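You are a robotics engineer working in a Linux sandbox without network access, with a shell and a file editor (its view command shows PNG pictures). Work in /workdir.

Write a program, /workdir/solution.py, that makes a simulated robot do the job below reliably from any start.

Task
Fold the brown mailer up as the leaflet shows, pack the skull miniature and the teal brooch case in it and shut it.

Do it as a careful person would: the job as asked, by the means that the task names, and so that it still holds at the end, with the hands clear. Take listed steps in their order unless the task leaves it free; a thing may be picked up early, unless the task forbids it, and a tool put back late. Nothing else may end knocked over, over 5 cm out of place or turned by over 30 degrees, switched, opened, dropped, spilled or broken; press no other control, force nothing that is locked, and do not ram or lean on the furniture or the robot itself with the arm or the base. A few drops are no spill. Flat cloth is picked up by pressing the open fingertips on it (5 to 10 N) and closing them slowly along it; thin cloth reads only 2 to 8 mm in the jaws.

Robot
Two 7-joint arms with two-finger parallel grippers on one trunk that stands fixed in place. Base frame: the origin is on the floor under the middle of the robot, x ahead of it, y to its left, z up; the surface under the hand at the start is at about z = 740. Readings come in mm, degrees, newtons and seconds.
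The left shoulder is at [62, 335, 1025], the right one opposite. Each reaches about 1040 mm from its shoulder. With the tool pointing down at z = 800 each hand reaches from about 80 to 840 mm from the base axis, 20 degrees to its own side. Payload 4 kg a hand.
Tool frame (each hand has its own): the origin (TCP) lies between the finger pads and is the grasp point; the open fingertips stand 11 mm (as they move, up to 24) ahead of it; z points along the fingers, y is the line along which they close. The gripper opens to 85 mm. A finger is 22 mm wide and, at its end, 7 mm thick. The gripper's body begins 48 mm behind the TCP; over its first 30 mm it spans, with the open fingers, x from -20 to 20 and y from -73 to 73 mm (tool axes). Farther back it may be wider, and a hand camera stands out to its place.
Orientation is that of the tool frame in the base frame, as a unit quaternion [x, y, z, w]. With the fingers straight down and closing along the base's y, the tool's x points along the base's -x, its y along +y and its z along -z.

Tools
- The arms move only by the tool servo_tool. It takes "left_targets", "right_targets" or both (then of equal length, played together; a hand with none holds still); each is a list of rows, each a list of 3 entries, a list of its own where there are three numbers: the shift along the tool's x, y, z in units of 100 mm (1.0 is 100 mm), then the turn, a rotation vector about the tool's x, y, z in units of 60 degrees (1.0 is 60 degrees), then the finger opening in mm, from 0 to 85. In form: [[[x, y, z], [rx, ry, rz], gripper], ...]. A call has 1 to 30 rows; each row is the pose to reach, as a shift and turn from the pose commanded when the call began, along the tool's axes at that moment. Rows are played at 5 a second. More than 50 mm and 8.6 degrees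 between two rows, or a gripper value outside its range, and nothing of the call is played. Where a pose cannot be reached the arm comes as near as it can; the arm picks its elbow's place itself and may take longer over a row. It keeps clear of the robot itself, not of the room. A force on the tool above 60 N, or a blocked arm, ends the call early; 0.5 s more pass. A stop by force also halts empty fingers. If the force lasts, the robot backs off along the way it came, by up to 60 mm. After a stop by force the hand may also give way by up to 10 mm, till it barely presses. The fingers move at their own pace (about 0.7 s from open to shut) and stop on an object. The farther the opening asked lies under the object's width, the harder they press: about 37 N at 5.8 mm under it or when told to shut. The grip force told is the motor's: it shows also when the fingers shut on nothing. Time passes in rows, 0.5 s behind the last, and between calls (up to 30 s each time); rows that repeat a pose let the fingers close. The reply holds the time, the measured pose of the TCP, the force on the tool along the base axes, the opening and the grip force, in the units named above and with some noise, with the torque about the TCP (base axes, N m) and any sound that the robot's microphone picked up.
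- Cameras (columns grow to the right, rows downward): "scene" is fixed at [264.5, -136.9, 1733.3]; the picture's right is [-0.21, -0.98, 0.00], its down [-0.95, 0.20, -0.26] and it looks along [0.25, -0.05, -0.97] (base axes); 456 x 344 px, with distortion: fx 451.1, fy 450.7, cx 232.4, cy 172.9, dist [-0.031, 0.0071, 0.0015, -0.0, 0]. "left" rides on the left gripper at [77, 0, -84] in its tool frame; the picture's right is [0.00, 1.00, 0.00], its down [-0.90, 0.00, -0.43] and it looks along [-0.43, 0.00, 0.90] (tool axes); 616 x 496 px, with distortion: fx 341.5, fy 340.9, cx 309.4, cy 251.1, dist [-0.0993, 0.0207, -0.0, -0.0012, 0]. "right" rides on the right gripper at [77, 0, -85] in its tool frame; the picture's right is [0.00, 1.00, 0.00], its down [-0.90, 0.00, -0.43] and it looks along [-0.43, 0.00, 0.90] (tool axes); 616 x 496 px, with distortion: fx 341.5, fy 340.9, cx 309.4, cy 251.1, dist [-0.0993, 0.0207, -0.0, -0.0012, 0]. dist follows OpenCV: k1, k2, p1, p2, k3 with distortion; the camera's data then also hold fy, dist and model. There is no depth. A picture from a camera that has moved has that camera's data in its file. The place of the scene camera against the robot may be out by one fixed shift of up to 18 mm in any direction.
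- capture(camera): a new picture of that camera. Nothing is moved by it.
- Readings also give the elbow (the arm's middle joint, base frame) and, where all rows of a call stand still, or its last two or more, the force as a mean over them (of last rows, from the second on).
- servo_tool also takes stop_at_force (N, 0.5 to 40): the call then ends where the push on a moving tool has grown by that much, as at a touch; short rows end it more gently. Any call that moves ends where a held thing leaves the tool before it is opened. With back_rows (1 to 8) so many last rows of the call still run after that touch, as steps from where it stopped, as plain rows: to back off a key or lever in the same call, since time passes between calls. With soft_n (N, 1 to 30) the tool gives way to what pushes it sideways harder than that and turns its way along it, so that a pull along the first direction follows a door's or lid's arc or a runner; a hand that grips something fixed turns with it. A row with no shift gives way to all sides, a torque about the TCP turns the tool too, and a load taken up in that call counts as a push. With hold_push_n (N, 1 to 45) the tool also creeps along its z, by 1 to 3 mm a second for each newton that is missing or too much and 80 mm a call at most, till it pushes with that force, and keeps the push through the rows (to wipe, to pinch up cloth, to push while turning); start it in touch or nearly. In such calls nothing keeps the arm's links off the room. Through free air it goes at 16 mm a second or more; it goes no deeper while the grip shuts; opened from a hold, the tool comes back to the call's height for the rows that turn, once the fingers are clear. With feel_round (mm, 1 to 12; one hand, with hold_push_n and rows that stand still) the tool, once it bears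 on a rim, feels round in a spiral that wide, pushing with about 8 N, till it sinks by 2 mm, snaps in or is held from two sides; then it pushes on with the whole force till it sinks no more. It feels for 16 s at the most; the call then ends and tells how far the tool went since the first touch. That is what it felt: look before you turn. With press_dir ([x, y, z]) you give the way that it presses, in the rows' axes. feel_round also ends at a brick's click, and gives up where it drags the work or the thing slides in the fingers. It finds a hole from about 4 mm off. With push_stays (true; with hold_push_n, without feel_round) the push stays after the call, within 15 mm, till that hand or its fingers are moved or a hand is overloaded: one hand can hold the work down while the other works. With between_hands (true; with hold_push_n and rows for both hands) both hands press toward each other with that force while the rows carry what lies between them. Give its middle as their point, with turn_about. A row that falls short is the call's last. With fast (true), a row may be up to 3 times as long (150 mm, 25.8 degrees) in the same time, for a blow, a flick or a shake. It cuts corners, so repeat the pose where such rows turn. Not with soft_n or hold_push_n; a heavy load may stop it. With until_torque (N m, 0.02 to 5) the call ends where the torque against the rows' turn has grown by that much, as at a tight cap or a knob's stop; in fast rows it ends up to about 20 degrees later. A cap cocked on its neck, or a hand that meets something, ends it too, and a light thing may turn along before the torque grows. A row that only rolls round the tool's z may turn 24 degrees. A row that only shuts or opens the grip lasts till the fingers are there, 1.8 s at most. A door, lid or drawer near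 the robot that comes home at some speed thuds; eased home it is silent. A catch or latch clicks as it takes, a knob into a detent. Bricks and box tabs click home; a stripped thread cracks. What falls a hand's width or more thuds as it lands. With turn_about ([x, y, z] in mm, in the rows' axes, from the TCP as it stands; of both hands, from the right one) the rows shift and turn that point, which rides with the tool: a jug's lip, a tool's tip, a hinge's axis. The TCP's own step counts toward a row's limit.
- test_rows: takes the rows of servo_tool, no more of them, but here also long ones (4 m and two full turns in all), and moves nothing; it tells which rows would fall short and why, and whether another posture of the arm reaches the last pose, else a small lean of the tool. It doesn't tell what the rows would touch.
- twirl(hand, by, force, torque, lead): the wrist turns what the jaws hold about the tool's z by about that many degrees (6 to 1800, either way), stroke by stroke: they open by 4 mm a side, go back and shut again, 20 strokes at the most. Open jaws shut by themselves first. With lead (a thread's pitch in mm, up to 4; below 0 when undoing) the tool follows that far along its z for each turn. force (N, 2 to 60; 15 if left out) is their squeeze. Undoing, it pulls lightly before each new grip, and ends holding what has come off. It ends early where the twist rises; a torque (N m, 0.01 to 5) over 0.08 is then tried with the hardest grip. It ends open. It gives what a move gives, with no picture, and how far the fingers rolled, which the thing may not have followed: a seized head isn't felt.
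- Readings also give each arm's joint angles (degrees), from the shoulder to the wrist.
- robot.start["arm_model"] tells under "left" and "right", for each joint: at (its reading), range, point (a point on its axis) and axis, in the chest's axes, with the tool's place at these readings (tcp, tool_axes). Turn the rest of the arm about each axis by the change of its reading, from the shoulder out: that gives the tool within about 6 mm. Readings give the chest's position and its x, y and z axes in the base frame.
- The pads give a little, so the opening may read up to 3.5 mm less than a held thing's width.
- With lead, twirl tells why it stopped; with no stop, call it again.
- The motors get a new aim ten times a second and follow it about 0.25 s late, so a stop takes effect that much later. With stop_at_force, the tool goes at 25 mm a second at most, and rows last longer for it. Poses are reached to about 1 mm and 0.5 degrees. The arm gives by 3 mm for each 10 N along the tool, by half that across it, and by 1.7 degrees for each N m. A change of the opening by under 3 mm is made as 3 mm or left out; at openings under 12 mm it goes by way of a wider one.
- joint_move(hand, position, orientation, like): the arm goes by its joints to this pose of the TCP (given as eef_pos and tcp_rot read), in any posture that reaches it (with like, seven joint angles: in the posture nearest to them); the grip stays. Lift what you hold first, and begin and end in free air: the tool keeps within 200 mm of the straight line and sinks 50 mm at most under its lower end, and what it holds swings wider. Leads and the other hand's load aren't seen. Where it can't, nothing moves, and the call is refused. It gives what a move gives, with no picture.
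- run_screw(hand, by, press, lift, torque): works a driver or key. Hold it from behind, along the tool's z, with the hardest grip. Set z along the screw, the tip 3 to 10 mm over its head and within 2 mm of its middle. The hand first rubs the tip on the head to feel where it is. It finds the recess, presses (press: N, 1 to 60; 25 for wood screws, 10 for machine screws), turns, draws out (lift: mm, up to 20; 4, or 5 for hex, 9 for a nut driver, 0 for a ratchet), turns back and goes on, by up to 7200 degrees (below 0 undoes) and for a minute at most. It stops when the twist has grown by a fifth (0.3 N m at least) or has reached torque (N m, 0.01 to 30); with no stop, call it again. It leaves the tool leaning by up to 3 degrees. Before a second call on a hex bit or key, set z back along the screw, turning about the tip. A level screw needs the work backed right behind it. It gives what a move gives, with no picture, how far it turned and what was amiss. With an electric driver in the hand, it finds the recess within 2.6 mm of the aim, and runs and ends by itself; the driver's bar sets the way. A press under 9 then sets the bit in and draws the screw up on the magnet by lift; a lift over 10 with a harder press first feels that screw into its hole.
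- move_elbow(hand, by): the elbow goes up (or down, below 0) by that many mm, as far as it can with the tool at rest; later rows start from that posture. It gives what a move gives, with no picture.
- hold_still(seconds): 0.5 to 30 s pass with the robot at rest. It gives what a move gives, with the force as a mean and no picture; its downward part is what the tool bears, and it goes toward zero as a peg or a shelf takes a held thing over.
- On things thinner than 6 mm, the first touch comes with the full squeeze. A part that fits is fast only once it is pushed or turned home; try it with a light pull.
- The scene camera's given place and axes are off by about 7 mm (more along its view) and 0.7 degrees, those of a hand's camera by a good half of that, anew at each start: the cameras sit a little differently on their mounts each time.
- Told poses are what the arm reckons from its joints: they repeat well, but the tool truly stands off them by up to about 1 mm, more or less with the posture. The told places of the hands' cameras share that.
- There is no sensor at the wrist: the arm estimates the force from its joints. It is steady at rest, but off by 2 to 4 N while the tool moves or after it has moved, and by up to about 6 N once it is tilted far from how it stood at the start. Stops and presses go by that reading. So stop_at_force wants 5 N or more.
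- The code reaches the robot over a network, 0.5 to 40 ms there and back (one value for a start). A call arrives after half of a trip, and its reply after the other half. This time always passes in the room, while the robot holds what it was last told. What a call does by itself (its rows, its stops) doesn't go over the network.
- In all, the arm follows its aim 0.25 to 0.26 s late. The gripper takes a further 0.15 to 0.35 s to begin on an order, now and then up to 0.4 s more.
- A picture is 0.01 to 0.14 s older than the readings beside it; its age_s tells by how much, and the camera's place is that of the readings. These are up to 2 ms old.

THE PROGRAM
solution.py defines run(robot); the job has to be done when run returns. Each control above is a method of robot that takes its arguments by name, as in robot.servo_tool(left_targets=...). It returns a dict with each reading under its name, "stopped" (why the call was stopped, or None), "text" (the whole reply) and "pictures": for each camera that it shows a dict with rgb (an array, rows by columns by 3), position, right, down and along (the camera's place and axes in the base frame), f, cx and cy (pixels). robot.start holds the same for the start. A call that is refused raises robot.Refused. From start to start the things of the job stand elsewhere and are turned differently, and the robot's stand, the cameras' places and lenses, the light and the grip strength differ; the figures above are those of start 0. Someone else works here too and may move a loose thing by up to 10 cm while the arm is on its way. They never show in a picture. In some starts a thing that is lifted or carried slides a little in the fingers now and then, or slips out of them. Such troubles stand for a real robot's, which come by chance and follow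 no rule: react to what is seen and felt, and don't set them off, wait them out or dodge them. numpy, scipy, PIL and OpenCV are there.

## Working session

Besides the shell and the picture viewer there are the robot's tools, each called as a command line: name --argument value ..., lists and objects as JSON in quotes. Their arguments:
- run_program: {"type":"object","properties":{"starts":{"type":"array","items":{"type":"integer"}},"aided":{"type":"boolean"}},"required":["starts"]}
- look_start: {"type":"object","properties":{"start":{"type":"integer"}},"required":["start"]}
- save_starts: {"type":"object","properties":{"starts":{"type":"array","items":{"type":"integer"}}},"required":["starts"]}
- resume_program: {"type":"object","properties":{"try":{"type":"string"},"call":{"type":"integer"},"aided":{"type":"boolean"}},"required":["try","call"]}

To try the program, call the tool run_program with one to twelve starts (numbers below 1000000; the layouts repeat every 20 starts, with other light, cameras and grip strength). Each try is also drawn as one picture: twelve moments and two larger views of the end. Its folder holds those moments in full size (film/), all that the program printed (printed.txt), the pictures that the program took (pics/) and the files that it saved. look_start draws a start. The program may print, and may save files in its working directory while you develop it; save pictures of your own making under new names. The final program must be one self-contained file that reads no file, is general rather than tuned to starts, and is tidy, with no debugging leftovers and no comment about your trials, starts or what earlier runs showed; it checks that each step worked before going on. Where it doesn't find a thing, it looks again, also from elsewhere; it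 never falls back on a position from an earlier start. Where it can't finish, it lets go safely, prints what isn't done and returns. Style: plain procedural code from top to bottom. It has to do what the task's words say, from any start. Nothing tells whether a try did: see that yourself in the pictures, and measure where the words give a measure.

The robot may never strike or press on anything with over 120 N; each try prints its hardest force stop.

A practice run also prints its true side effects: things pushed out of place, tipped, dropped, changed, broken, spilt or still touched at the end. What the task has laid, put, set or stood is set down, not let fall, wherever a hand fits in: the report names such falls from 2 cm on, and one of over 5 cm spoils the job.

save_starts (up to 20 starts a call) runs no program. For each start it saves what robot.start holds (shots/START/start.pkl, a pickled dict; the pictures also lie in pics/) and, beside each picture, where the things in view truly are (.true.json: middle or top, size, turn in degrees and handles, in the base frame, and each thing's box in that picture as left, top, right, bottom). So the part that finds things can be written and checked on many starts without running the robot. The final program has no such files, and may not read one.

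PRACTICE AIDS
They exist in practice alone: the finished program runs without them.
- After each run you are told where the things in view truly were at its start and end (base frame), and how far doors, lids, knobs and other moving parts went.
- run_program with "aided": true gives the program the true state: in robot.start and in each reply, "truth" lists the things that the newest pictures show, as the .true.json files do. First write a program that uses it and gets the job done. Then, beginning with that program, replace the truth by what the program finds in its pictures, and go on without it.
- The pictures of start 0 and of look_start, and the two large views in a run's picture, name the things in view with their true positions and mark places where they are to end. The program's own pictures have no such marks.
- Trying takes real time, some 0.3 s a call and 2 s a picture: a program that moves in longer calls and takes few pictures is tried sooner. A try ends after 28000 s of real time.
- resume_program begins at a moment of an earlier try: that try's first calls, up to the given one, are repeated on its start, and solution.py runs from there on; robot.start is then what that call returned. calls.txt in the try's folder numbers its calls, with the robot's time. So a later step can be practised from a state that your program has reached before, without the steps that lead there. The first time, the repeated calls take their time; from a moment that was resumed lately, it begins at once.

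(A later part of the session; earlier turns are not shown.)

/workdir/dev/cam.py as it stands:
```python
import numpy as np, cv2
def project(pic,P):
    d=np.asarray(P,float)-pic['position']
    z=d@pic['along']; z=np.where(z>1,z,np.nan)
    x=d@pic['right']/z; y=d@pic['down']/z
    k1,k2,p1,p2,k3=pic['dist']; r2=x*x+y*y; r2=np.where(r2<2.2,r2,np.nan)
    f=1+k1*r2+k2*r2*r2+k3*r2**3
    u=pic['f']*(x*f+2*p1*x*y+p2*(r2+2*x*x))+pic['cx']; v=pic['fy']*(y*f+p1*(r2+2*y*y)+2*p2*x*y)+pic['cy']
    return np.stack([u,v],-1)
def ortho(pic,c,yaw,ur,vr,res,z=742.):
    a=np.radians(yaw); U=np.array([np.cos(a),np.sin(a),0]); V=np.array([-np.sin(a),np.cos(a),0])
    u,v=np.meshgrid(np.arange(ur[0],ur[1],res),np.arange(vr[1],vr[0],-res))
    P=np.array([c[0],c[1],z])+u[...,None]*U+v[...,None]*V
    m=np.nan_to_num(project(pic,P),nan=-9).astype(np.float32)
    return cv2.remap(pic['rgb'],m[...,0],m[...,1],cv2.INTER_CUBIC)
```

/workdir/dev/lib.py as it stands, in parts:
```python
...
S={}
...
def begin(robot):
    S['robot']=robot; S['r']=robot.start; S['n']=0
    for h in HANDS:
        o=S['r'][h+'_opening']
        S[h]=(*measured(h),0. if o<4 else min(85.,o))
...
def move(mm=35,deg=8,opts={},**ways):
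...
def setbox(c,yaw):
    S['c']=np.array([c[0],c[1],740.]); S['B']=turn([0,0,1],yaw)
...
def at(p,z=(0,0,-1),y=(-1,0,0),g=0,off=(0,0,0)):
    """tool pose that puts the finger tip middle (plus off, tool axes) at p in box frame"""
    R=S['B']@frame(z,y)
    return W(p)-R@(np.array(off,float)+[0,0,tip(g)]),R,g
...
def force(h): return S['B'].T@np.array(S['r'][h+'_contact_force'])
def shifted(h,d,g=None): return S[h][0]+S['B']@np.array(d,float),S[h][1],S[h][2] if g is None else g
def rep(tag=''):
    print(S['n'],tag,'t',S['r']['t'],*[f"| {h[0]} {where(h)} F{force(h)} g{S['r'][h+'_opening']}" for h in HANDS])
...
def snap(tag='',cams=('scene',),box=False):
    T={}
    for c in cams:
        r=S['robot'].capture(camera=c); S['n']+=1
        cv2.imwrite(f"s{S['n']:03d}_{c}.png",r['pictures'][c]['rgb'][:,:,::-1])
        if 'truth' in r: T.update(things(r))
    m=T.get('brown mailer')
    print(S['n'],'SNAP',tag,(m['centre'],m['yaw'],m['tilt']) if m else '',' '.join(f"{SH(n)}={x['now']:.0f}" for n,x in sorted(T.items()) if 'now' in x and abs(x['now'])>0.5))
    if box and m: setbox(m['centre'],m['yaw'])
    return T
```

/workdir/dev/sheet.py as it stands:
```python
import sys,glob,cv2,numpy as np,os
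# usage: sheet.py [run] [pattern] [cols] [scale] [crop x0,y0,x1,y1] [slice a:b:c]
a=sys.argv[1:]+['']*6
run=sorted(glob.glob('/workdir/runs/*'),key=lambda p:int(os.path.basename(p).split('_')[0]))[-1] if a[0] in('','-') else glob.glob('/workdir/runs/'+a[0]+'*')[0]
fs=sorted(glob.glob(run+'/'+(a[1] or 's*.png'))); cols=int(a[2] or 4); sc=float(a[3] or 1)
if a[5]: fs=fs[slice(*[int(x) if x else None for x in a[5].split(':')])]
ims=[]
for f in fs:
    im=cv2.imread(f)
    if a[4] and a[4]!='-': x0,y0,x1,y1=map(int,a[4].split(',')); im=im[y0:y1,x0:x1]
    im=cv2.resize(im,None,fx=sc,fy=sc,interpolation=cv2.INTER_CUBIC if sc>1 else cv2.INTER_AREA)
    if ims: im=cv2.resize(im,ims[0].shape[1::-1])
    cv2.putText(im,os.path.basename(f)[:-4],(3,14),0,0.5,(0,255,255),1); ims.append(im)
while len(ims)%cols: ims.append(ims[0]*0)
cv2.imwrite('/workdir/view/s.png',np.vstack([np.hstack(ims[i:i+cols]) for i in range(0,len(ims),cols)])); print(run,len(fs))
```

run_program --starts '[2]' --aided true

```text
start 2: the program ran to its end; ended at 29 s after 24 calls; force stops 0; side effects: art mailer is still touched; picture: runs/004_start2/film.png
truly, at the start (base frame, mm): brown mailer middle [530.0, 126.0, 741.0], turned -93.0 degrees; skull miniature middle [478.0, -167.0, 748.0], turned -86.0 degrees; brown mailer inside top [534.0, 126.0, 743.0], turned -93.0 degrees; teal brooch case middle [535.0, -252.0, 748.0], turned -50.0 degrees; brown mailer left outer wall middle [537.0, 238.0, 741.0], turned to -0.0 degrees (shut 90.0, open 0.0); brown mailer left front ear middle [457.0, 233.0, 741.0], turned to -0.0 degrees (shut 90.0, open 0.0); brown mailer front wall middle [450.0, 131.0, 741.0], turned to 0.0 degrees (shut 90.0, open 0.0); brown mailer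 left wall top middle [539.0, 271.0, 741.0], turned to -0.0 degrees (shut 90.0, open 0.0); brown mailer left back ear middle [615.0, 224.0, 741.0], turned to 0.0 degrees (shut 90.0, open 0.0); brown mailer back wall middle [611.0, 121.0, 741.0], turned to -0.0 degrees (shut 90.0, open 0.0); brown mailer left inner wall middle [541.0, 302.0, 741.0], turned to -0.0 degrees (shut 90.0, open 0.0); brown mailer right front ear middle [445.0, 28.0, 741.0], turned to -0.0 degrees (shut 90.0, open 0.0); brown mailer right outer wall middle [524.0, 14.0, 741.0], turned to -0.0 degrees (shut 90.0, open 0.0); brown mailer right back ear middle [603.0, 19.0, 741.0], turned to 0.0 degrees (shut 90.0, open 0.0); brown mailer left lid wing middle [695.0, 209.0, 741.0], turned to 0.0 degrees (shut 90.0, open 0.0); brown mailer lid middle [689.0, 117.0, 741.0], turned to -0.0 degrees (shut 90.0, open 0.0)
truly, at the end (base frame, mm): brown mailer middle [530.0, 126.0, 741.0], turned -93.0 degrees; skull miniature middle [478.0, -167.0, 748.0], turned -86.0 degrees; brown mailer inside top [534.0, 126.0, 743.0], turned -93.0 degrees; teal brooch case middle [535.0, -252.0, 748.0], turned -50.0 degrees; brown mailer right inner wall middle [520.0, -50.0, 742.0], turned to -0.0 degrees (shut 90.0, open 0.0); brown mailer right wall top middle [522.0, -19.0, 742.0], turned to -0.0 degrees (shut 90.0, open 0.0); brown mailer front wall middle [450.0, 131.0, 741.0], turned to 0.0 degrees (shut 90.0, open 0.0); brown mailer back wall middle [611.0, 121.0, 741.0], turned to 0.0 degrees (shut 90.0, open 0.0); brown mailer left outer wall middle [537.0, 238.0, 741.0], turned to 0.0 degrees (shut 90.0, open 0.0); brown mailer right outer wall middle [524.0, 14.0, 741.0], turned to 0.0 degrees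 (shut 90.0, open 0.0); brown mailer left front ear middle [458.0, 233.0, 742.0], turned to 0.0 degrees (shut 90.0, open 0.0); brown mailer left back ear middle [615.0, 223.0, 741.0], turned to 0.0 degrees (shut 90.0, open 0.0); brown mailer right back ear middle [603.0, 19.0, 742.0], turned to 0.0 degrees (shut 90.0, open 0.0); brown mailer left wall top middle [539.0, 270.0, 742.0], turned to -0.0 degrees (shut 90.0, open 0.0); brown mailer right front ear middle [445.0, 28.0, 742.0], turned to 0.0 degrees (shut 90.0, open 0.0); brown mailer left inner wall middle [541.0, 302.0, 742.0], turned to -0.0 degrees (shut 90.0, open 0.0)
truly, parts that move: brown mailer left outer wall turns from 90 (shut) to 0 (open) degrees: -0 at the start, -0 to -0 on the way, 0 at the end; brown mailer left front ear turns from 90 (shut) to 0 (open) degrees: -0 at the start, -0 to -0 on the way, 0 at the end; brown mailer front wall turns from 90 (shut) to 0 (open) degrees: 0 at the start, 0 to 0 on the way, 0 at the end; brown mailer left wall top turns from 90 (shut) to 0 (open) degrees: -0 at the start, -0 to -0 on the way, -0 at the end; brown mailer left back ear turns from 90 (shut) to 0 (open) degrees: 0 at the start, 0 to 0 on the way, 0 at the end; brown mailer back wall turns from 90 (shut) to 0 (open) degrees: -0 at the start, -0 to -0 on the way, 0 at the end; brown mailer left inner wall turns from 90 (shut) to 0 (open) degrees: -0 at the start, -0 to -0 on the way, -0 at the end; brown mailer right front ear turns from 90 (shut) to 0 (open) degrees: -0 at the start, -0 to -0 on the way, 0 at the end
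 changed by as much as was asked; the commanded pose now lies on the row's line, as far along as the tool got"]
3 touch t 5.7 | l [-20.   -0.4  15.3] F[ 0.  -0.5 -0.8] g50.4 | r [214.9   0.4  -0.2] F[-1.   0.1  1.6] g0.0
4 still t 7.0 | l [-20.   -0.4  15.4] F[-0.1 -0.5 -0.9] g50.4 | r [214.9   0.6  -0.1] F[-1.2  0.1  1.2] g0.0
5 up t 8.1 | l [-20.   -0.4  15.4] F[ 0.1 -0.6 -1. ] g50.4 | r [214.9   0.6  -0.1] F[-1.2  0.3  1.1] g0.0
6 up t 9.2 | l [-20.   -0.4  15.3] F[-0.3 -0.7 -0.7] g50.4 | r [214.9   0.2   1.2] F[-0.9  0.3  0.2] g0.0
7 up t 10.3 | l [-20.   -0.4  15.3] F[-0.1 -0.9 -1. ] g50.4 | r [215.1   0.4   2.3] F[-0.8  0.1 -0.2] g0.0
   ! 8 ["stopped in row 8 (left hand): the force on the tool changed by as much as was asked; the commanded pose now lies on the row's line, as far along as the tool got"]
8 touch L t 12.7 | l [-20.4  -0.7   2.6] F[-0.   0.1  1.8] g50.4 | r [215.1   0.4   2.2] F[-0.9  0.2 -0.4] g0.0
9 hold t 14.5 | l [-19.9  -0.6   2.3] F[-1.7 -3.7 15.1] g51.6 | r [215.1   0.2   2.4] F[-0.7  0.3 -0.1] g0.0
10 SNAP  ([530.0, 126.0, 741.0], -93.0, 0) 
11 side t 15.2 | l [-19.9  -0.6   2.3] F[-1.6 -3.9 15.1] g51.6 | r [215.   23.8   1.2] F[-0.9 -0.5 -2.1] g0.0
12 in t 16.1 | l [-19.9  -0.5   2.3] F[-1.7 -3.8 14.8] g51.6 | r [212.1  24.3   1.5] F[ 0.2  0.1 -1.9] g0.0
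13 in t 17.0 | l [-19.9  -0.5   2.3] F[-1.6 -3.8 15. ] g51.6 | r [210.   24.5   1.3] F[ 0.3  0.  -1.8] g0.0
14 in t 18.0 | l [-19.9  -0.5   2.3] F[-1.7 -3.6 14.9] g51.6 | r [209.3  25.1   1.6] F[ 0.7 -0.4 -0.8] g0.0
15 in t 18.9 | l [-19.9  -0.5   2.3] F[-1.7 -3.6 14.9] g51.6 | r [208.8  25.4   2.2] F[ 1.6 -0.   1.2] g0.0
16 in t 19.8 | l [-19.9  -0.5   2.3] F[-1.7 -3.5 14.6] g51.6 | r [207.9  25.5   2.6] F[ 1.6 -0.   1. ] g0.0
17 lift 3 t 20.9 | l [-19.9  -0.5   2.3] F[-1.7 -3.7 14.8] g51.6 | r [206.5  24.    3.9] F[ 0.3  0.6 -1.3] g0.0
18 lift 6 t 22.0 | l [-19.9  -0.4   2.3] F[-1.7 -3.4 15.1] g51.6 | r [206.6  24.4   6.9] F[-0.4 -0.  -1.6] g0.0
19 lift 10 t 23.3 | l [-19.9  -0.4   2.3] F[-1.6 -3.5 14.7] g51.6 | r [206.3  24.5  10.6] F[-0.5  0.1 -2. ] g0.0
20 SNAP  ([530.0, 126.0, 741.0], -93.0, 0) 
21 lift 15 t 24.9 | l [-19.9  -0.4   2.3] F[-1.7 -3.4 14.8] g51.6 | r [204.9  24.6  14.7] F[-1.   0.6 -2.2] g0.0
22 lift 20 t 26.4 | l [-19.9  -0.4   2.3] F[-1.5 -3.4 14.8] g51.2 | r [204.3  25.   19.1] F[-0.5  1.2 -1.6] g0.0
23 lift 30 t 28.5 | l [-20.   -0.3   2.3] F[-1.8 -3.4 14.5] g51.2 | r [200.4  24.5  26.6] F[ 0.5  1.6 -1.3] g0.0
24 SNAP  ([530.0, 126.0, 741.0], -93.0, 0)
```

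```bash
cd /workdir; cat > solution.py <<'E'
import sys; sys.path.insert(0,'/workdir/dev')
from lib import *
def run(robot):
    begin(robot); setbox([530,126],-93)
    # tilt: + leans away from the box
    for name,tilt,g,off in [('closedY',0,0,(0,7,0)),('openInner',-4,85,(0,-42.5,0)),('openOuter',8,40,(0,27,0))]:
        t=np.radians(tilt); z=(-np.sin(t),0,-np.cos(t))
        if name=='openInner': z=(np.sin(np.radians(4)),0,-1); z=(-z[0],0,-1)
        P=lambda u,w:at((u,25,w),z,g=g,off=off)
        move(right=[shifted('right',(8,0,0)),P(212,40),P(209,8)])
        move(mm=2,right=[P(209,-6)],opts=dict(stop_at_force=6)); rep(name+' touch')
        p0=S['right']
        move(right=[shifted('right',(0,0,-0.3))]); rep('down')
        for u in range(5):
            move(right=[shifted('right',(-2,0,0))]*2); rep('in')
            if force('right')[0]>7: break
        move(mm=1,right=[shifted('right',(-0.3,0,5))]); rep('lift')
        move(mm=1,right=[shifted('right',(-1,0,8))]); rep('lift')
        T=snap(box=True)
        if T['right inner wall']['now']+T['right outer wall']['now']>3: break
E
```

```text
(no output)
```

resume_program --try "004_start2" --call 10 --aided true

```text
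start 2: the program ran to its end; ended at 27 s after 11 calls; force stops 0; side effects: art mailer is still touched; art mailer right inner is still touched; picture: runs/005_start2/film.png
truly, at the start (base frame, mm): brown mailer middle [530.0, 126.0, 741.0], turned -93.0 degrees; skull miniature middle [478.0, -167.0, 748.0], turned -86.0 degrees; brown mailer inside top [534.0, 126.0, 743.0], turned -93.0 degrees; teal brooch case middle [535.0, -252.0, 748.0], turned -50.0 degrees; brown mailer left outer wall middle [537.0, 238.0, 741.0], turned to -0.0 degrees (shut 90.0, open 0.0); brown mailer left front ear middle [457.0, 233.0, 741.0], turned to -0.0 degrees (shut 90.0, open 0.0); brown mailer front wall middle [450.0, 131.0, 741.0], turned to 0.0 degrees (shut 90.0, open 0.0); brown mailer left wall top middle [539.0, 271.0, 741.0], turned to -0.0 degrees (shut 90.0, open 0.0); brown mailer left back ear middle [615.0, 224.0, 741.0], turned to 0.0 degrees (shut 90.0, open 0.0); brown mailer back wall middle [611.0, 121.0, 741.0], turned to -0.0 degrees (shut 90.0, open 0.0); brown mailer left inner wall middle [541.0, 302.0, 741.0], turned to -0.0 degrees (shut 90.0, open 0.0); brown mailer right front ear middle [445.0, 28.0, 741.0], turned to -0.0 degrees (shut 90.0, open 0.0); brown mailer right outer wall middle [524.0, 14.0, 741.0], turned to -0.0 degrees (shut 90.0, open 0.0); brown mailer right back ear middle [603.0, 19.0, 741.0], turned to 0.0 degrees (shut 90.0, open 0.0); brown mailer left lid wing middle [695.0, 209.0, 741.0], turned to 0.0 degrees (shut 90.0, open 0.0); brown mailer lid middle [689.0, 117.0, 741.0], turned to -0.0 degrees (shut 90.0, open 0.0)
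truly, at the end (base frame, mm): brown mailer middle [530.0, 126.0, 741.0], turned -93.0 degrees; skull miniature middle [478.0, -167.0, 748.0], turned -86.0 degrees; brown mailer inside top [534.0, 126.0, 743.0], turned -93.0 degrees; teal brooch case middle [535.0, -252.0, 748.0], turned -50.0 degrees; brown mailer right inner wall middle [520.0, -50.0, 748.0], turned to 3.8 degrees (shut 90.0, open 0.0); brown mailer right wall top middle [522.0, -19.0, 743.0], turned to 3.9 degrees (shut 90.0, open 0.0); brown mailer front wall middle [450.0, 131.0, 741.0], turned to 0.0 degrees (shut 90.0, open 0.0); brown mailer back wall middle [611.0, 121.0, 741.0], turned to 0.0 degrees (shut 90.0, open 0.0); brown mailer left outer wall middle [537.0, 238.0, 741.0], turned to 0.0 degrees (shut 90.0, open 0.0); brown mailer right outer wall middle [524.0, 14.0, 742.0], turned to 1.3 degrees (shut 90.0, open 0.0); brown mailer left front ear middle [458.0, 233.0, 742.0], turned to 0.0 degrees (shut 90.0, open 0.0); brown mailer left back ear middle [615.0, 224.0, 741.0], turned to 0.0 degrees (shut 90.0, open 0.0); brown mailer right back ear middle [603.0, 19.0, 742.0], turned to 0.0 degrees (shut 90.0, open 0.0); brown mailer left wall top middle [539.0, 271.0, 742.0], turned to -0.0 degrees (shut 90.0, open 0.0); brown mailer right front ear middle [445.0, 28.0, 742.0], turned to 0.0 degrees (shut 90.0, open 0.0); brown mailer left inner wall middle [541.0, 302.0, 742.0], turned to -0.0 degrees (shut 90.0, open 0.0)
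truly, parts that move: brown mailer left outer wall turns from 90 (shut) to 0 (open) degrees: -0 at the start, -0 to -0 on the way, 0 at the end; brown mailer left front ear turns from 90 (shut) to 0 (open) degrees: -0 at the start, -0 to -0 on the way, 0 at the end; brown mailer front wall turns from 90 (shut) to 0 (open) degrees: 0 at the start, 0 to 0 on the way, 0 at the end; brown mailer left wall top turns from 90 (shut) to 0 (open) degrees: -0 at the start, -0 to -0 on the way, -0 at the end; brown mailer left back ear turns from 90 (shut) to 0 (open) degrees: 0 at the start, 0 to 0 on the way, 0 at the end; brown mailer back wall turns from 90 (shut) to 0 (open) degrees: -0 at the start, -0 to -0 on the way, 0 at the end; brown mailer left inner wall turns from 90 (shut) to 0 (open) degrees: -0 at the start, -0 to -0 on the way, -0 at the end; brown mailer right front ear turns from 90 (shut) to 0 (open) degrees: -0 at the start, -0 to -0 on the way, 0 at the end
   ! 2 ["stopped in row 7 (right hand): the force on the tool changed by as much as was asked; the commanded pose now lies on the row's line, as far along as the tool got"]
2 closedY touch t 17.6 | l [-20.   -0.4   2.4] F[-1.6 -3.4 15. ] g51.6 | r [216.3  24.3  -0. ] F[-0.7  0.2 -0.1] g0.0
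3 down t 18.4 | l [-20.   -0.4   2.4] F[-1.7 -3.8 14.9] g51.6 | r [216.1  25.1  -0. ] F[ 0.6 -0.6  1.6] g0.0
4 in t 19.3 | l [-20.   -0.4   2.4] F[-1.8 -3.8 14.8] g51.6 | r [214.9  25.4  -0.2] F[ 1.7 -0.3  1.7] g0.0
5 in t 20.2 | l [-20.   -0.4   2.4] F[-1.7 -3.4 15. ] g51.6 | r [212.2  25.1  -0.1] F[1.6 0.1 1.1] g0.0
6 in t 21.1 | l [-20.   -0.4   2.4] F[-1.7 -3.6 14.9] g51.6 | r [210.6  24.9  -0.1] F[2.3 0.4 1.3] g0.0
7 in t 22.0 | l [-20.1  -0.3   2.4] F[-1.7 -3.3 15. ] g51.6 | r [209.9  24.8  -0.4] F[3.1 0.4 1.6] g0.0
8 in t 22.9 | l [-20.1  -0.3   2.4] F[-1.8 -3.1 14.7] g51.6 | r [209.6  25.   -0.3] F[ 6.3 -1.3  2.9] g0.0
9 lift t 24.6 | l [-20.1  -0.3   2.4] F[-1.7 -3.6 14.8] g51.6 | r [209.4  24.7   3.2] F[ 3.8  1.7 -2.4] g0.0
10 lift t 27.0 | l [-20.1  -0.2   2.4] F[-1.6 -3.3 14.7] g51.6 | r [208.3  24.9  10.6] F[ 5.1  1.2 -2. ] g0.0
11 SNAP  ([530.0, 126.0, 741.0], -93.0, 0) RIW=4 ROW=1 RWT=4
```

```bash
cd /workdir; cat > solution.py <<'E'
import sys; sys.path.insert(0,'/workdir/dev')
from lib import *
def run(robot):
    begin(robot); setbox([530,126],-93)
    def P(u,w,lean=0,v=72):
        t=np.radians(lean); return at((u,v,w),(-np.sin(t),0,-np.cos(t)),g=0,off=(0,7,0))
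    def A(r,a,lean): return P(80+r*np.cos(np.radians(a)),1.4+r*np.sin(np.radians(a)),lean)
    move(right=[P(215,30,0,0),P(132,30),P(131,8)])
    move(mm=2,right=[P(131,-6)],opts=dict(stop_at_force=6)); rep(' touch')
    move(mm=1.5,right=[P(123.5,-0.4)]); rep('in')
    move(mm=2,right=[A(43,a,0) for a in range(3,36,3)]); rep('lift'); snap()
    move(mm=2,deg=4,right=[A(43,33,40)]); rep('lean'); snap()
    move(mm=3,right=[A(30,30,40)]); rep('under'); snap()
    for top in (60,90,110,130,155):
        lean=lambda a: float(np.interp(a,[30,90,130],[40,25,0]))
        move(mm=5,right=[A(33,a,lean(a)) for a in range(30,top+1,5)]); rep(f'fold {top}'); snap()
        move(mm=8,right=[A(33,a,lean(a)) for a in range(top,19,-10)]+[A(33,15,40)]); rep('back'); snap()
        if top in (90,155):
            robot.hold_still(seconds=10); snap('10 s')
    robot.hold_still(seconds=30); snap('40 s')
E
```

```text
(no output)
```

resume_program --try "004_start2" --call 10 --aided true

```text
start 2: the program ran to its end; ended at 115 s after 35 calls; force stops 0; side effects: art mailer is still touched; art mailer right back ear is still touched; picture: runs/006_start2/film.png
truly, at the start (base frame, mm): brown mailer middle [530.0, 126.0, 741.0], turned -93.0 degrees; skull miniature middle [478.0, -167.0, 748.0], turned -86.0 degrees; brown mailer inside top [534.0, 126.0, 743.0], turned -93.0 degrees; teal brooch case middle [535.0, -252.0, 748.0], turned -50.0 degrees; brown mailer left outer wall middle [537.0, 238.0, 741.0], turned to -0.0 degrees (shut 90.0, open 0.0); brown mailer left front ear middle [457.0, 233.0, 741.0], turned to -0.0 degrees (shut 90.0, open 0.0); brown mailer front wall middle [450.0, 131.0, 741.0], turned to 0.0 degrees (shut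 90.0, open 0.0); brown mailer left wall top middle [539.0, 271.0, 741.0], turned to -0.0 degrees (shut 90.0, open 0.0); brown mailer left back ear middle [615.0, 224.0, 741.0], turned to 0.0 degrees (shut 90.0, open 0.0); brown mailer back wall middle [611.0, 121.0, 741.0], turned to -0.0 degrees (shut 90.0, open 0.0); brown mailer left inner wall middle [541.0, 302.0, 741.0], turned to -0.0 degrees (shut 90.0, open 0.0); brown mailer right front ear middle [445.0, 28.0, 741.0], turned to -0.0 degrees (shut 90.0, open 0.0); brown mailer right outer wall middle [524.0, 14.0, 741.0], turned to -0.0 degrees (shut 90.0, open 0.0); brown mailer right back ear middle [603.0, 19.0, 741.0], turned to 0.0 degrees (shut 90.0, open 0.0); brown mailer left lid wing middle [695.0, 209.0, 741.0], turned to 0.0 degrees (shut 90.0, open 0.0); brown mailer lid middle [689.0, 117.0, 741.0], turned to -0.0 degrees (shut 90.0, open 0.0)
truly, at the end (base frame, mm): brown mailer middle [532.0, 128.0, 741.0], turned -93.0 degrees; skull miniature middle [478.0, -167.0, 748.0], turned -86.0 degrees; brown mailer inside top [536.0, 128.0, 743.0], turned -93.0 degrees; teal brooch case middle [535.0, -252.0, 748.0], turned -50.0 degrees; brown mailer right back ear middle [606.0, 22.0, 741.0], turned to -0.0 degrees (shut 90.0, open 0.0); brown mailer right wall top middle [525.0, -17.0, 742.0], turned to -0.0 degrees (shut 90.0, open 0.0); brown mailer right outer wall middle [527.0, 15.0, 742.0], turned to 0.3 degrees (shut 90.0, open 0.0); brown mailer right inner wall middle [524.0, -48.0, 742.0], turned to -0.0 degrees (shut 90.0, open 0.0); brown mailer front wall middle [452.0, 132.0, 742.0], turned to 0.2 degrees (shut 90.0, open 0.0); brown mailer back wall middle [613.0, 124.0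, 741.0], turned to 0.0 degrees (shut 90.0, open 0.0); brown mailer left outer wall middle [537.0, 240.0, 742.0], turned to 0.1 degrees (shut 90.0, open 0.0); brown mailer right lid wing middle [687.0, 27.0, 742.0], turned to -0.0 degrees (shut 90.0, open 0.0); brown mailer left front ear middle [458.0, 234.0, 742.0], turned to 0.0 degrees (shut 90.0, open 0.0); brown mailer left back ear middle [616.0, 226.0, 742.0], turned to 0.1 degrees (shut 90.0, open 0.0); brown mailer left wall top middle [539.0, 272.0, 742.0], turned to -0.0 degrees (shut 90.0, open 0.0); brown mailer right front ear middle [448.0, 29.0, 742.0], turned to -0.0 degrees (shut 90.0, open 0.0)
truly, parts that move: brown mailer left outer wall turns from 90 (shut) to 0 (open) degrees: -0 at the start, -0 to 0.1 on the way, 0.1 at the end; brown mailer left front ear turns from 90 (shut) to 0 (open) degrees: -0 at the start, -0 to 0.1 on the way, 0 at the end; brown mailer front wall turns from 90 (shut) to 0 (open) degrees: 0 at the start, 0 to 0.2 on the way, 0.2 at the end; brown mailer left wall top turns from 90 (shut) to 0 (open) degrees: -0 at the start, -0 to -0 on the way, -0 at the end; brown mailer left back ear turns from 90 (shut) to 0 (open) degrees: 0 at the start, 0 to 0.1 on the way, 0.1 at the end; brown mailer back wall turns from 90 (shut) to 0 (open) degrees: -0 at the start, -0 to 0.1 on the way, 0 at the end; brown mailer left inner wall turns from 90 (shut) to 0 (open) degrees: -0 at the start, -0 to -0 on the way, -0 at the end; brown mailer right front ear turns from 90 (shut) to 0 (open) degrees: -0 at the start, -0 to -0 on the way, -0 at the end
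mething, up to 21 N']
6 lean t 27.7 | l [-21.2   0.4   2.3] F[-1.1 -1.5 13.2] g51.2 | r [118.9  71.1  21.2] F[ 0.6  1.4 -2.2] g0.0
7 SNAP  ([531.0, 128.0, 741.0], -93.0, 0) RBE=10
   ! 8 ['the right upper arm leant on something, up to 26 N']
8 under t 29.2 | l [-21.1   0.4   2.2] F[-1.6 -3.  15.4] g51.6 | r [111.5  72.9  11.6] F[0.2 1.6 0. ] g0.0
9 SNAP  ([531.0, 128.0, 741.0], -93.0, 0) RBE=8
10 fold 60 t 31.2 | l [-21.    0.4   2.2] F[-1.5 -3.3 15.4] g51.6 | r [101.5  72.4  26.5] F[ 0.5  0.4 -1.6] g0.0
11 SNAP  ([531.0, 128.0, 741.0], -93.0, 0) RBE=8
   ! 12 ['the right upper arm leant on something, up to 11 N']
12 back t 32.9 | l [-21.    0.5   2.2] F[-1.1 -2.9 15.2] g51.6 | r [114.6  71.6   6.7] F[-1.   0.4 -0.2] g0.0
13 SNAP  ([531.0, 128.0, 741.0], -93.0, 0) RBE=1
   ! 14 ['the right upper arm leant on something, up to 12 N']
14 fold 90 t 36.3 | l [-21.    0.5   2.2] F[-1.9 -3.2 15.3] g51.6 | r [85.5 72.5 31. ] F[ 0.4  1.3 -1.6] g0.0
15 SNAP  ([531.0, 128.0, 741.0], -93.0, 0) RBE=8
   ! 16 ['the right upper arm leant on something, up to 10 N']
16 back t 38.6 | l [-20.9   0.6   2.2] F[-1.1 -2.7 14.8] g51.6 | r [115.   71.7   6.7] F[-1.   0.6  0.8] g0.0
17 SNAP  ([531.0, 128.0, 741.0], -93.0, 0) RBE=1
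18 SNAP 10 s ([532.0, 128.0, 741.0], -93.0, 0) 
   ! 19 ['the right upper arm leant on something, up to 10 N']
19 fold 110 t 53.4 | l [-20.8   0.9   2.2] F[-1.  -2.6 15.3] g51.6 | r [75.  72.6 31.1] F[ 0.5  0.8 -0.3] g0.0
20 SNAP  ([532.0, 128.0, 741.0], -93.0, 0) RBE=6
   ! 21 ['the right upper arm leant on something, up to 9 N']
21 back t 56.2 | l [-20.8   1.    2.2] F[-0.9 -2.2 14.9] g51.6 | r [115.6  72.4   6.5] F[-1.7  0.   0.8] g0.0
22 SNAP  ([532.0, 128.0, 741.0], -93.0, 0) RBE=1
   ! 23 ['the right upper arm leant on something, up to 9 N']
23 fold 130 t 61.1 | l [-20.4   1.1   2.3] F[-1.  -2.4 15. ] g51.6 | r [66.3 73.2 26.7] F[0.8 0.3 0.4] g0.0
24 SNAP  ([532.0, 128.0, 741.0], -93.0, 0) RBE=6
25 back t 64.2 | l [-20.3   1.1   2.3] F[-1.2 -2.3 15.1] g51.6 | r [116.9  72.5   5.7] F[-0.9 -1.4  2.3] g0.0
26 SNAP  ([532.0, 128.0, 741.0], -93.0, 0) 
27 fold 155 t 70.2 | l [-20.7   1.2   2.3] F[-1.3 -2.7 14.7] g51.6 | r [57.  73.1 15.7] F[ 0.6 -0.6  0.3] g0.0
28 SNAP  ([532.0, 128.0, 741.0], -93.0, 0) RBE=6
29 back t 73.8 | l [-20.2   1.2   2.3] F[-1.  -2.5 14.4] g51.6 | r [117.1  72.3   5.7] F[-1.6  0.5  2.3] g0.0
30 SNAP  ([532.0, 128.0, 741.0], -93.0, 0) 
31 SNAP 10 s ([532.0, 128.0, 741.0], -93.0, 0) 
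32 SNAP 40 s ([532.0, 128.0, 741.0], -93.0, 0)
```

```bash
cd /workdir; head -8 runs/006_start2/printed.txt | cut -c1-250; python3 dev/sheet.py - 's*.png' 4 1.0 - 0:4
```

```text
   ! 2 ["stopped in row 7 (right hand): the force on the tool changed by as much as was asked; the commanded pose now lies on the row's line, as far along as the tool got"]
2  touch t 18.1 | l [-20.   -0.4   2.4] F[-1.8 -3.6 14.9] g51.6 | r [138.5  71.4  -0. ] F[-0.9  0.7 -0.3] g0.0
3 in t 19.8 | l [-20.1  -0.3   2.4] F[-1.7 -3.2 14.7] g51.6 | r [132.8  72.8  -0.2] F[ 5.2 -1.   1.6] g0.0
4 lift t 24.9 | l [-20.2  -0.3   2.4] F[-1.7 -3.3 14.7] g51.6 | r [125.8  73.1  23.9] F[ 3.3  0.8 -0.9] g0.0
5 SNAP  ([531.0, 126.0, 741.0], -93.0, 0) RBE=31
   ! 6 ['the right upper arm leant on something, up to 21 N']
6 lean t 27.7 | l [-21.2   0.4   2.3] F[-1.1 -1.5 13.2] g51.2 | r [118.9  71.1  21.2] F[ 0.6  1.4 -2.2] g0.0
7 SNAP  ([531.0, 128.0, 741.0], -93.0, 0) RBE=10
/workdir/runs/006_start2 4
```

View /workdir/runs/006_start2/film.png

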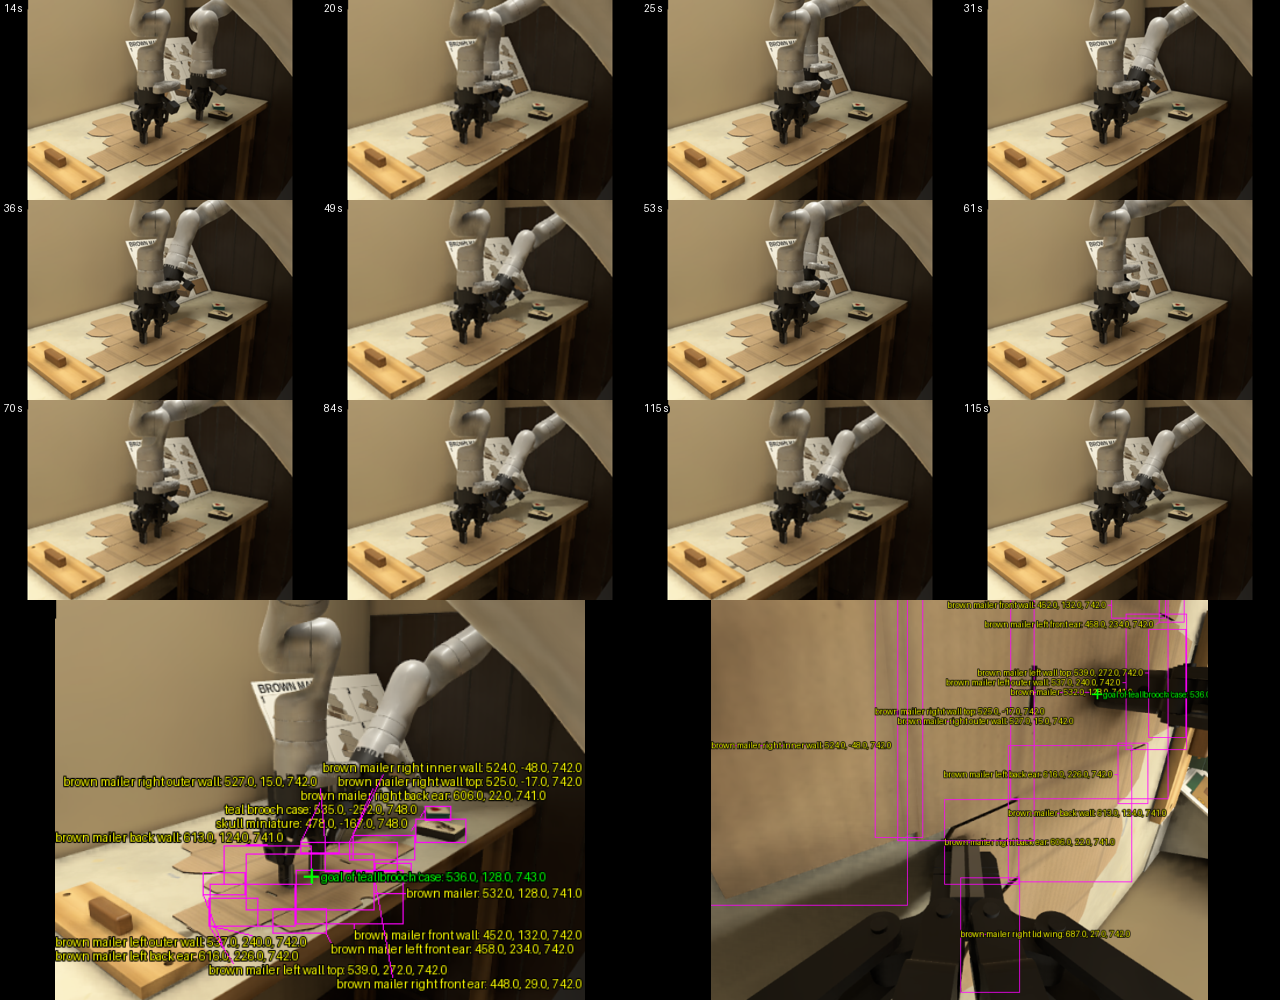

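```bash
cd /workdir; cat > solution.py <<'E'
import sys; sys.path.insert(0,'/workdir/dev')
from lib import *
def run(robot):
    begin(robot); setbox([530,126],-93)
    def P(u,w,lean=0,v=72):
        t=np.radians(lean); return at((u,v,w),(-np.sin(t),0,-np.cos(t)),g=0,off=(0,7,0))
    def A(r,a,lean): return P(80+r*np.cos(np.radians(a)),1.4+r*np.sin(np.radians(a)),lean)
    print(S['r']['right_elbow'],S['r']['right_joint angles'])
    S['r']=robot.move_elbow(hand='right',by=100)
    print(S['r']['right_elbow'],S['r']['right_joint angles'])
    move(right=[P(215,30,0,0),P(132,30),P(131,8)])
    move(mm=2,right=[P(131,-6)],opts=dict(stop_at_force=6))
    move(mm=1.5,right=[P(123.5,-0.4)]); rep('in')
    move(mm=2,right=[A(43,a,0) for a in range(3,61,3)]); rep('lift'); snap()
    move(mm=5,right=[A(55,60,0),A(58,30,10),A(55,10,20)]); rep('free'); snap()
    print(S['r']['right_elbow'],S['r']['right_joint angles'])
    move(mm=3,right=[A(36,12,20)]); rep('under'); snap()
    for top in (90,110,130,155):
        lean=lambda a: float(np.interp(a,[30,90,130],[20,20,0]))
        move(mm=5,right=[A(36,a,lean(a)) for a in range(30,top+1,5)]); snap(f'fold {top}')
        move(mm=8,right=[A(36,a,lean(a)) for a in range(top,19,-10)]); snap('back')
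        if top in (90,155):
            robot.hold_still(seconds=10); snap('10 s')
    robot.hold_still(seconds=30); snap('40 s')
E
```

```text
(no output)
```

resume_program --try "004_start2" --call 10 --aided true

```text
start 2: the program ran to its end; ended at 116 s after 33 calls; force stops 0; side effects: art mailer is still touched; art mailer right back ear is still touched; picture: runs/007_start2/film.png
truly, at the start (base frame, mm): brown mailer middle [530.0, 126.0, 741.0], turned -93.0 degrees; skull miniature middle [478.0, -167.0, 748.0], turned -86.0 degrees; brown mailer inside top [534.0, 126.0, 743.0], turned -93.0 degrees; teal brooch case middle [535.0, -252.0, 748.0], turned -50.0 degrees; brown mailer left outer wall middle [537.0, 238.0, 741.0], turned to -0.0 degrees (shut 90.0, open 0.0); brown mailer left front ear middle [457.0, 233.0, 741.0], turned to -0.0 degrees (shut 90.0, open 0.0); brown mailer front wall middle [450.0, 131.0, 741.0], turned to 0.0 degrees (shut 90.0, open 0.0); brown mailer left wall top middle [539.0, 271.0, 741.0], turned to -0.0 degrees (shut 90.0, open 0.0); brown mailer left back ear middle [615.0, 224.0, 741.0], turned to 0.0 degrees (shut 90.0, open 0.0); brown mailer back wall middle [611.0, 121.0, 741.0], turned to -0.0 degrees (shut 90.0, open 0.0); brown mailer left inner wall middle [541.0, 302.0, 741.0], turned to -0.0 degrees (shut 90.0, open 0.0); brown mailer right front ear middle [445.0, 28.0, 741.0], turned to -0.0 degrees (shut 90.0, open 0.0); brown mailer right outer wall middle [524.0, 14.0, 741.0], turned to -0.0 degrees (shut 90.0, open 0.0); brown mailer right back ear middle [603.0, 19.0, 741.0], turned to 0.0 degrees (shut 90.0, open 0.0); brown mailer left lid wing middle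 [695.0, 209.0, 741.0], turned to 0.0 degrees (shut 90.0, open 0.0); brown mailer lid middle [689.0, 117.0, 741.0], turned to -0.0 degrees (shut 90.0, open 0.0)
truly, at the end (base frame, mm): brown mailer middle [533.0, 127.0, 741.0], turned -92.0 degrees; skull miniature middle [478.0, -167.0, 748.0], turned -86.0 degrees; brown mailer inside top [537.0, 127.0, 743.0], turned -92.0 degrees; teal brooch case middle [535.0, -252.0, 748.0], turned -50.0 degrees; brown mailer right back ear middle [609.0, 61.0, 756.0], turned to 141.2 degrees (shut 90.0, open 0.0); brown mailer back wall middle [613.0, 123.0, 741.0], turned to 0.0 degrees (shut 90.0, open 0.0); brown mailer front wall middle [453.0, 130.0, 742.0], turned to 0.2 degrees (shut 90.0, open 0.0); brown mailer left outer wall middle [537.0, 239.0, 742.0], turned to 0.0 degrees (shut 90.0, open 0.0); brown mailer right outer wall middle [528.0, 14.0, 742.0], turned to 0.1 degrees (shut 90.0, open 0.0); brown mailer right lid wing middle [688.0, 27.0, 742.0], turned to 0.0 degrees (shut 90.0, open 0.0); brown mailer left front ear middle [458.0, 232.0, 742.0], turned to 0.0 degrees (shut 90.0, open 0.0); brown mailer left back ear middle [616.0, 226.0, 742.0], turned to 0.0 degrees (shut 90.0, open 0.0); brown mailer lid middle [692.0, 120.0, 742.0], turned to -0.0 degrees (shut 90.0, open 0.0); brown mailer right wall top middle [527.0, -18.0, 742.0], turned to -0.0 degrees (shut 90.0, open 0.0); brown mailer left wall top middle [539.0, 272.0, 742.0], turned to -0.0 degrees (shut 90.0, open 0.0); brown mailer right inner wall middle [525.0, -49.0, 742.0], turned to -0.0 degrees (shut 90.0, open 0.0)
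truly, parts that move: brown mailer left outer wall turns from 90 (shut) to 0 (open) degrees: -0 at the start, -0 to -0 on the way, 0 at the end; brown mailer left front ear turns from 90 (shut) to 0 (open) degrees: -0 at the start, -0 to -0 on the way, 0 at the end; brown mailer front wall turns from 90 (shut) to 0 (open) degrees: 0 at the start, 0 to 0.2 on the way, 0.2 at the end; brown mailer left wall top turns from 90 (shut) to 0 (open) degrees: -0 at the start, -0 to -0 on the way, -0 at the end; brown mailer left back ear turns from 90 (shut) to 0 (open) degrees: 0 at the start, 0 to 0 on the way, 0 at the end; brown mailer back wall turns from 90 (shut) to 0 (open) degrees: -0 at the start, -0 to -0 on the way, 0 at the end; brown mailer left inner wall turns from 90 (shut) to 0 (open) degrees: -0 at the start, -0 to -0 on the way, -0 at the end; brown mailer right front ear turns from 90 (shut) to 0 (open) degrees: -0 at the start, -0 to -0 on the way, 0 at the end
[397.9, -302.2, 1272.8] [5.8, 54.3, -38.2, 90.0, 40.6, 50.1, 118.0]
[347.1, -213.0, 1308.8] [23.2, 47.6, -7.1, 90.8, 7.7, 41.9, 143.5]
   ! 2 ["stopped in row 7 (right hand): the force on the tool changed by as much as was asked; the commanded pose now lies on the row's line, as far along as the tool got"]
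3 in t 22.0 | l [-20.1  -0.2   2.4] F[-1.9 -3.5 14.5] g51.6 | r [132.9  72.5  -0.3] F[ 3.7 -0.4  0.6] g0.0
5 lift t 31.2 | l [-20.1  -0.    2.4] F[-1.7 -2.8 14.3] g51.2 | r [110.3  73.2  40.1] F[4.6 0.4 2.6] g0.0
6 SNAP  ([531.0, 126.0, 741.0], -93.0, 0) RBE=58
7 free t 34.8 | l [-20.1  -0.    2.4] F[-1.8 -2.9 14.5] g51.2 | r [140.3  72.6   9.3] F[-0.9  1.  -0.3] g0.0
8 SNAP  ([531.0, 126.0, 741.0], -93.0, 0) RBE=26
[401.0, -280.0, 1265.8] [9.3, 55.3, -21.2, 79.7, -0.9, 38.6, 156.9]
9 under t 36.7 | l [-21.1   0.7   2.2] F[-1.8 -3.9 14.7] g51.6 | r [128.3  75.5   8.4] F[8.1 1.5 1.4] g0.0
10 SNAP  ([532.0, 127.0, 741.0], -92.0, 0) RBE=27
12 SNAP fold 90 ([532.0, 127.0, 741.0], -92.0, 0) RBE=90
14 SNAP back ([532.0, 127.0, 741.0], -92.0, 0) RBE=44
15 SNAP 10 s ([532.0, 127.0, 741.0], -92.0, 0) RBE=44
17 SNAP fold 110 ([532.0, 127.0, 741.0], -92.0, 0) RBE=108
19 SNAP back ([532.0, 127.0, 741.0], -92.0, 0) RBE=54
21 SNAP fold 130 ([532.0, 127.0, 741.0], -92.0, 0) RBE=128
23 SNAP back ([532.0, 127.0, 741.0], -92.0, 0) RBE=65
   ! 24 ['right hand out of reach, approached as far as the arm can: row 24 (row 24: the arm would meet the other arm; short by 5.0 mm and 0.0 degrees)']
25 SNAP fold 155 ([532.0, 127.0, 741.0], -92.0, 0) RBE=130
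   ! 26 ['right hand out of reach, approached as far as the arm can: row 4 (row 4: the arm would meet the other arm; short by 6.0 mm and 0.0 degrees)']
27 SNAP back ([532.0, 127.0, 741.0], -92.0, 0) RBE=142
28 SNAP 10 s ([533.0, 127.0, 741.0], -92.0, 0) RBE=141
29 SNAP 40 s ([533.0, 127.0, 741.0], -92.0, 0) RBE=141
```

```bash
cd /workdir; cat > dev/truth.py <<'E'
import json,glob,pickle,numpy as np
def true(s):
    T={}
    for f in glob.glob(f'/workdir/shots/{s}/pics/*.true.json'):
        for t in json.load(open(f))['things']: T[t['name']]=t
    return T
def load(s): return pickle.load(open(f'/workdir/shots/{s}/start.pkl','rb'))
E
python3 - <<'E'
import sys; sys.path.insert(0,'dev')
from cam import *; from truth import *
o=[]
for s in (19,17):
    m=true(s)['brown mailer']
    im=ortho(load(s)['pictures']['left'],m['centre'],m['yaw'],(-140,140),(40,275),1/3)[:,:,::-1].copy()
    for u in range(-140,141,20):
        x=int((u+140)*3); cv2.line(im,(x,0),(x,8),(0,255,255)); cv2.putText(im,str(u),(x-10,20),0,0.35,(0,255,255))
    for v in range(40,275,20):
        y=int((275-v)*3); cv2.line(im,(0,y),(8,y),(0,255,255)); cv2.putText(im,str(v),(10,y+4),0,0.35,(0,255,255))
    o.append(im)
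cv2.imwrite('view/o.png',np.hstack(o))
E
```

```text
(no output)
```

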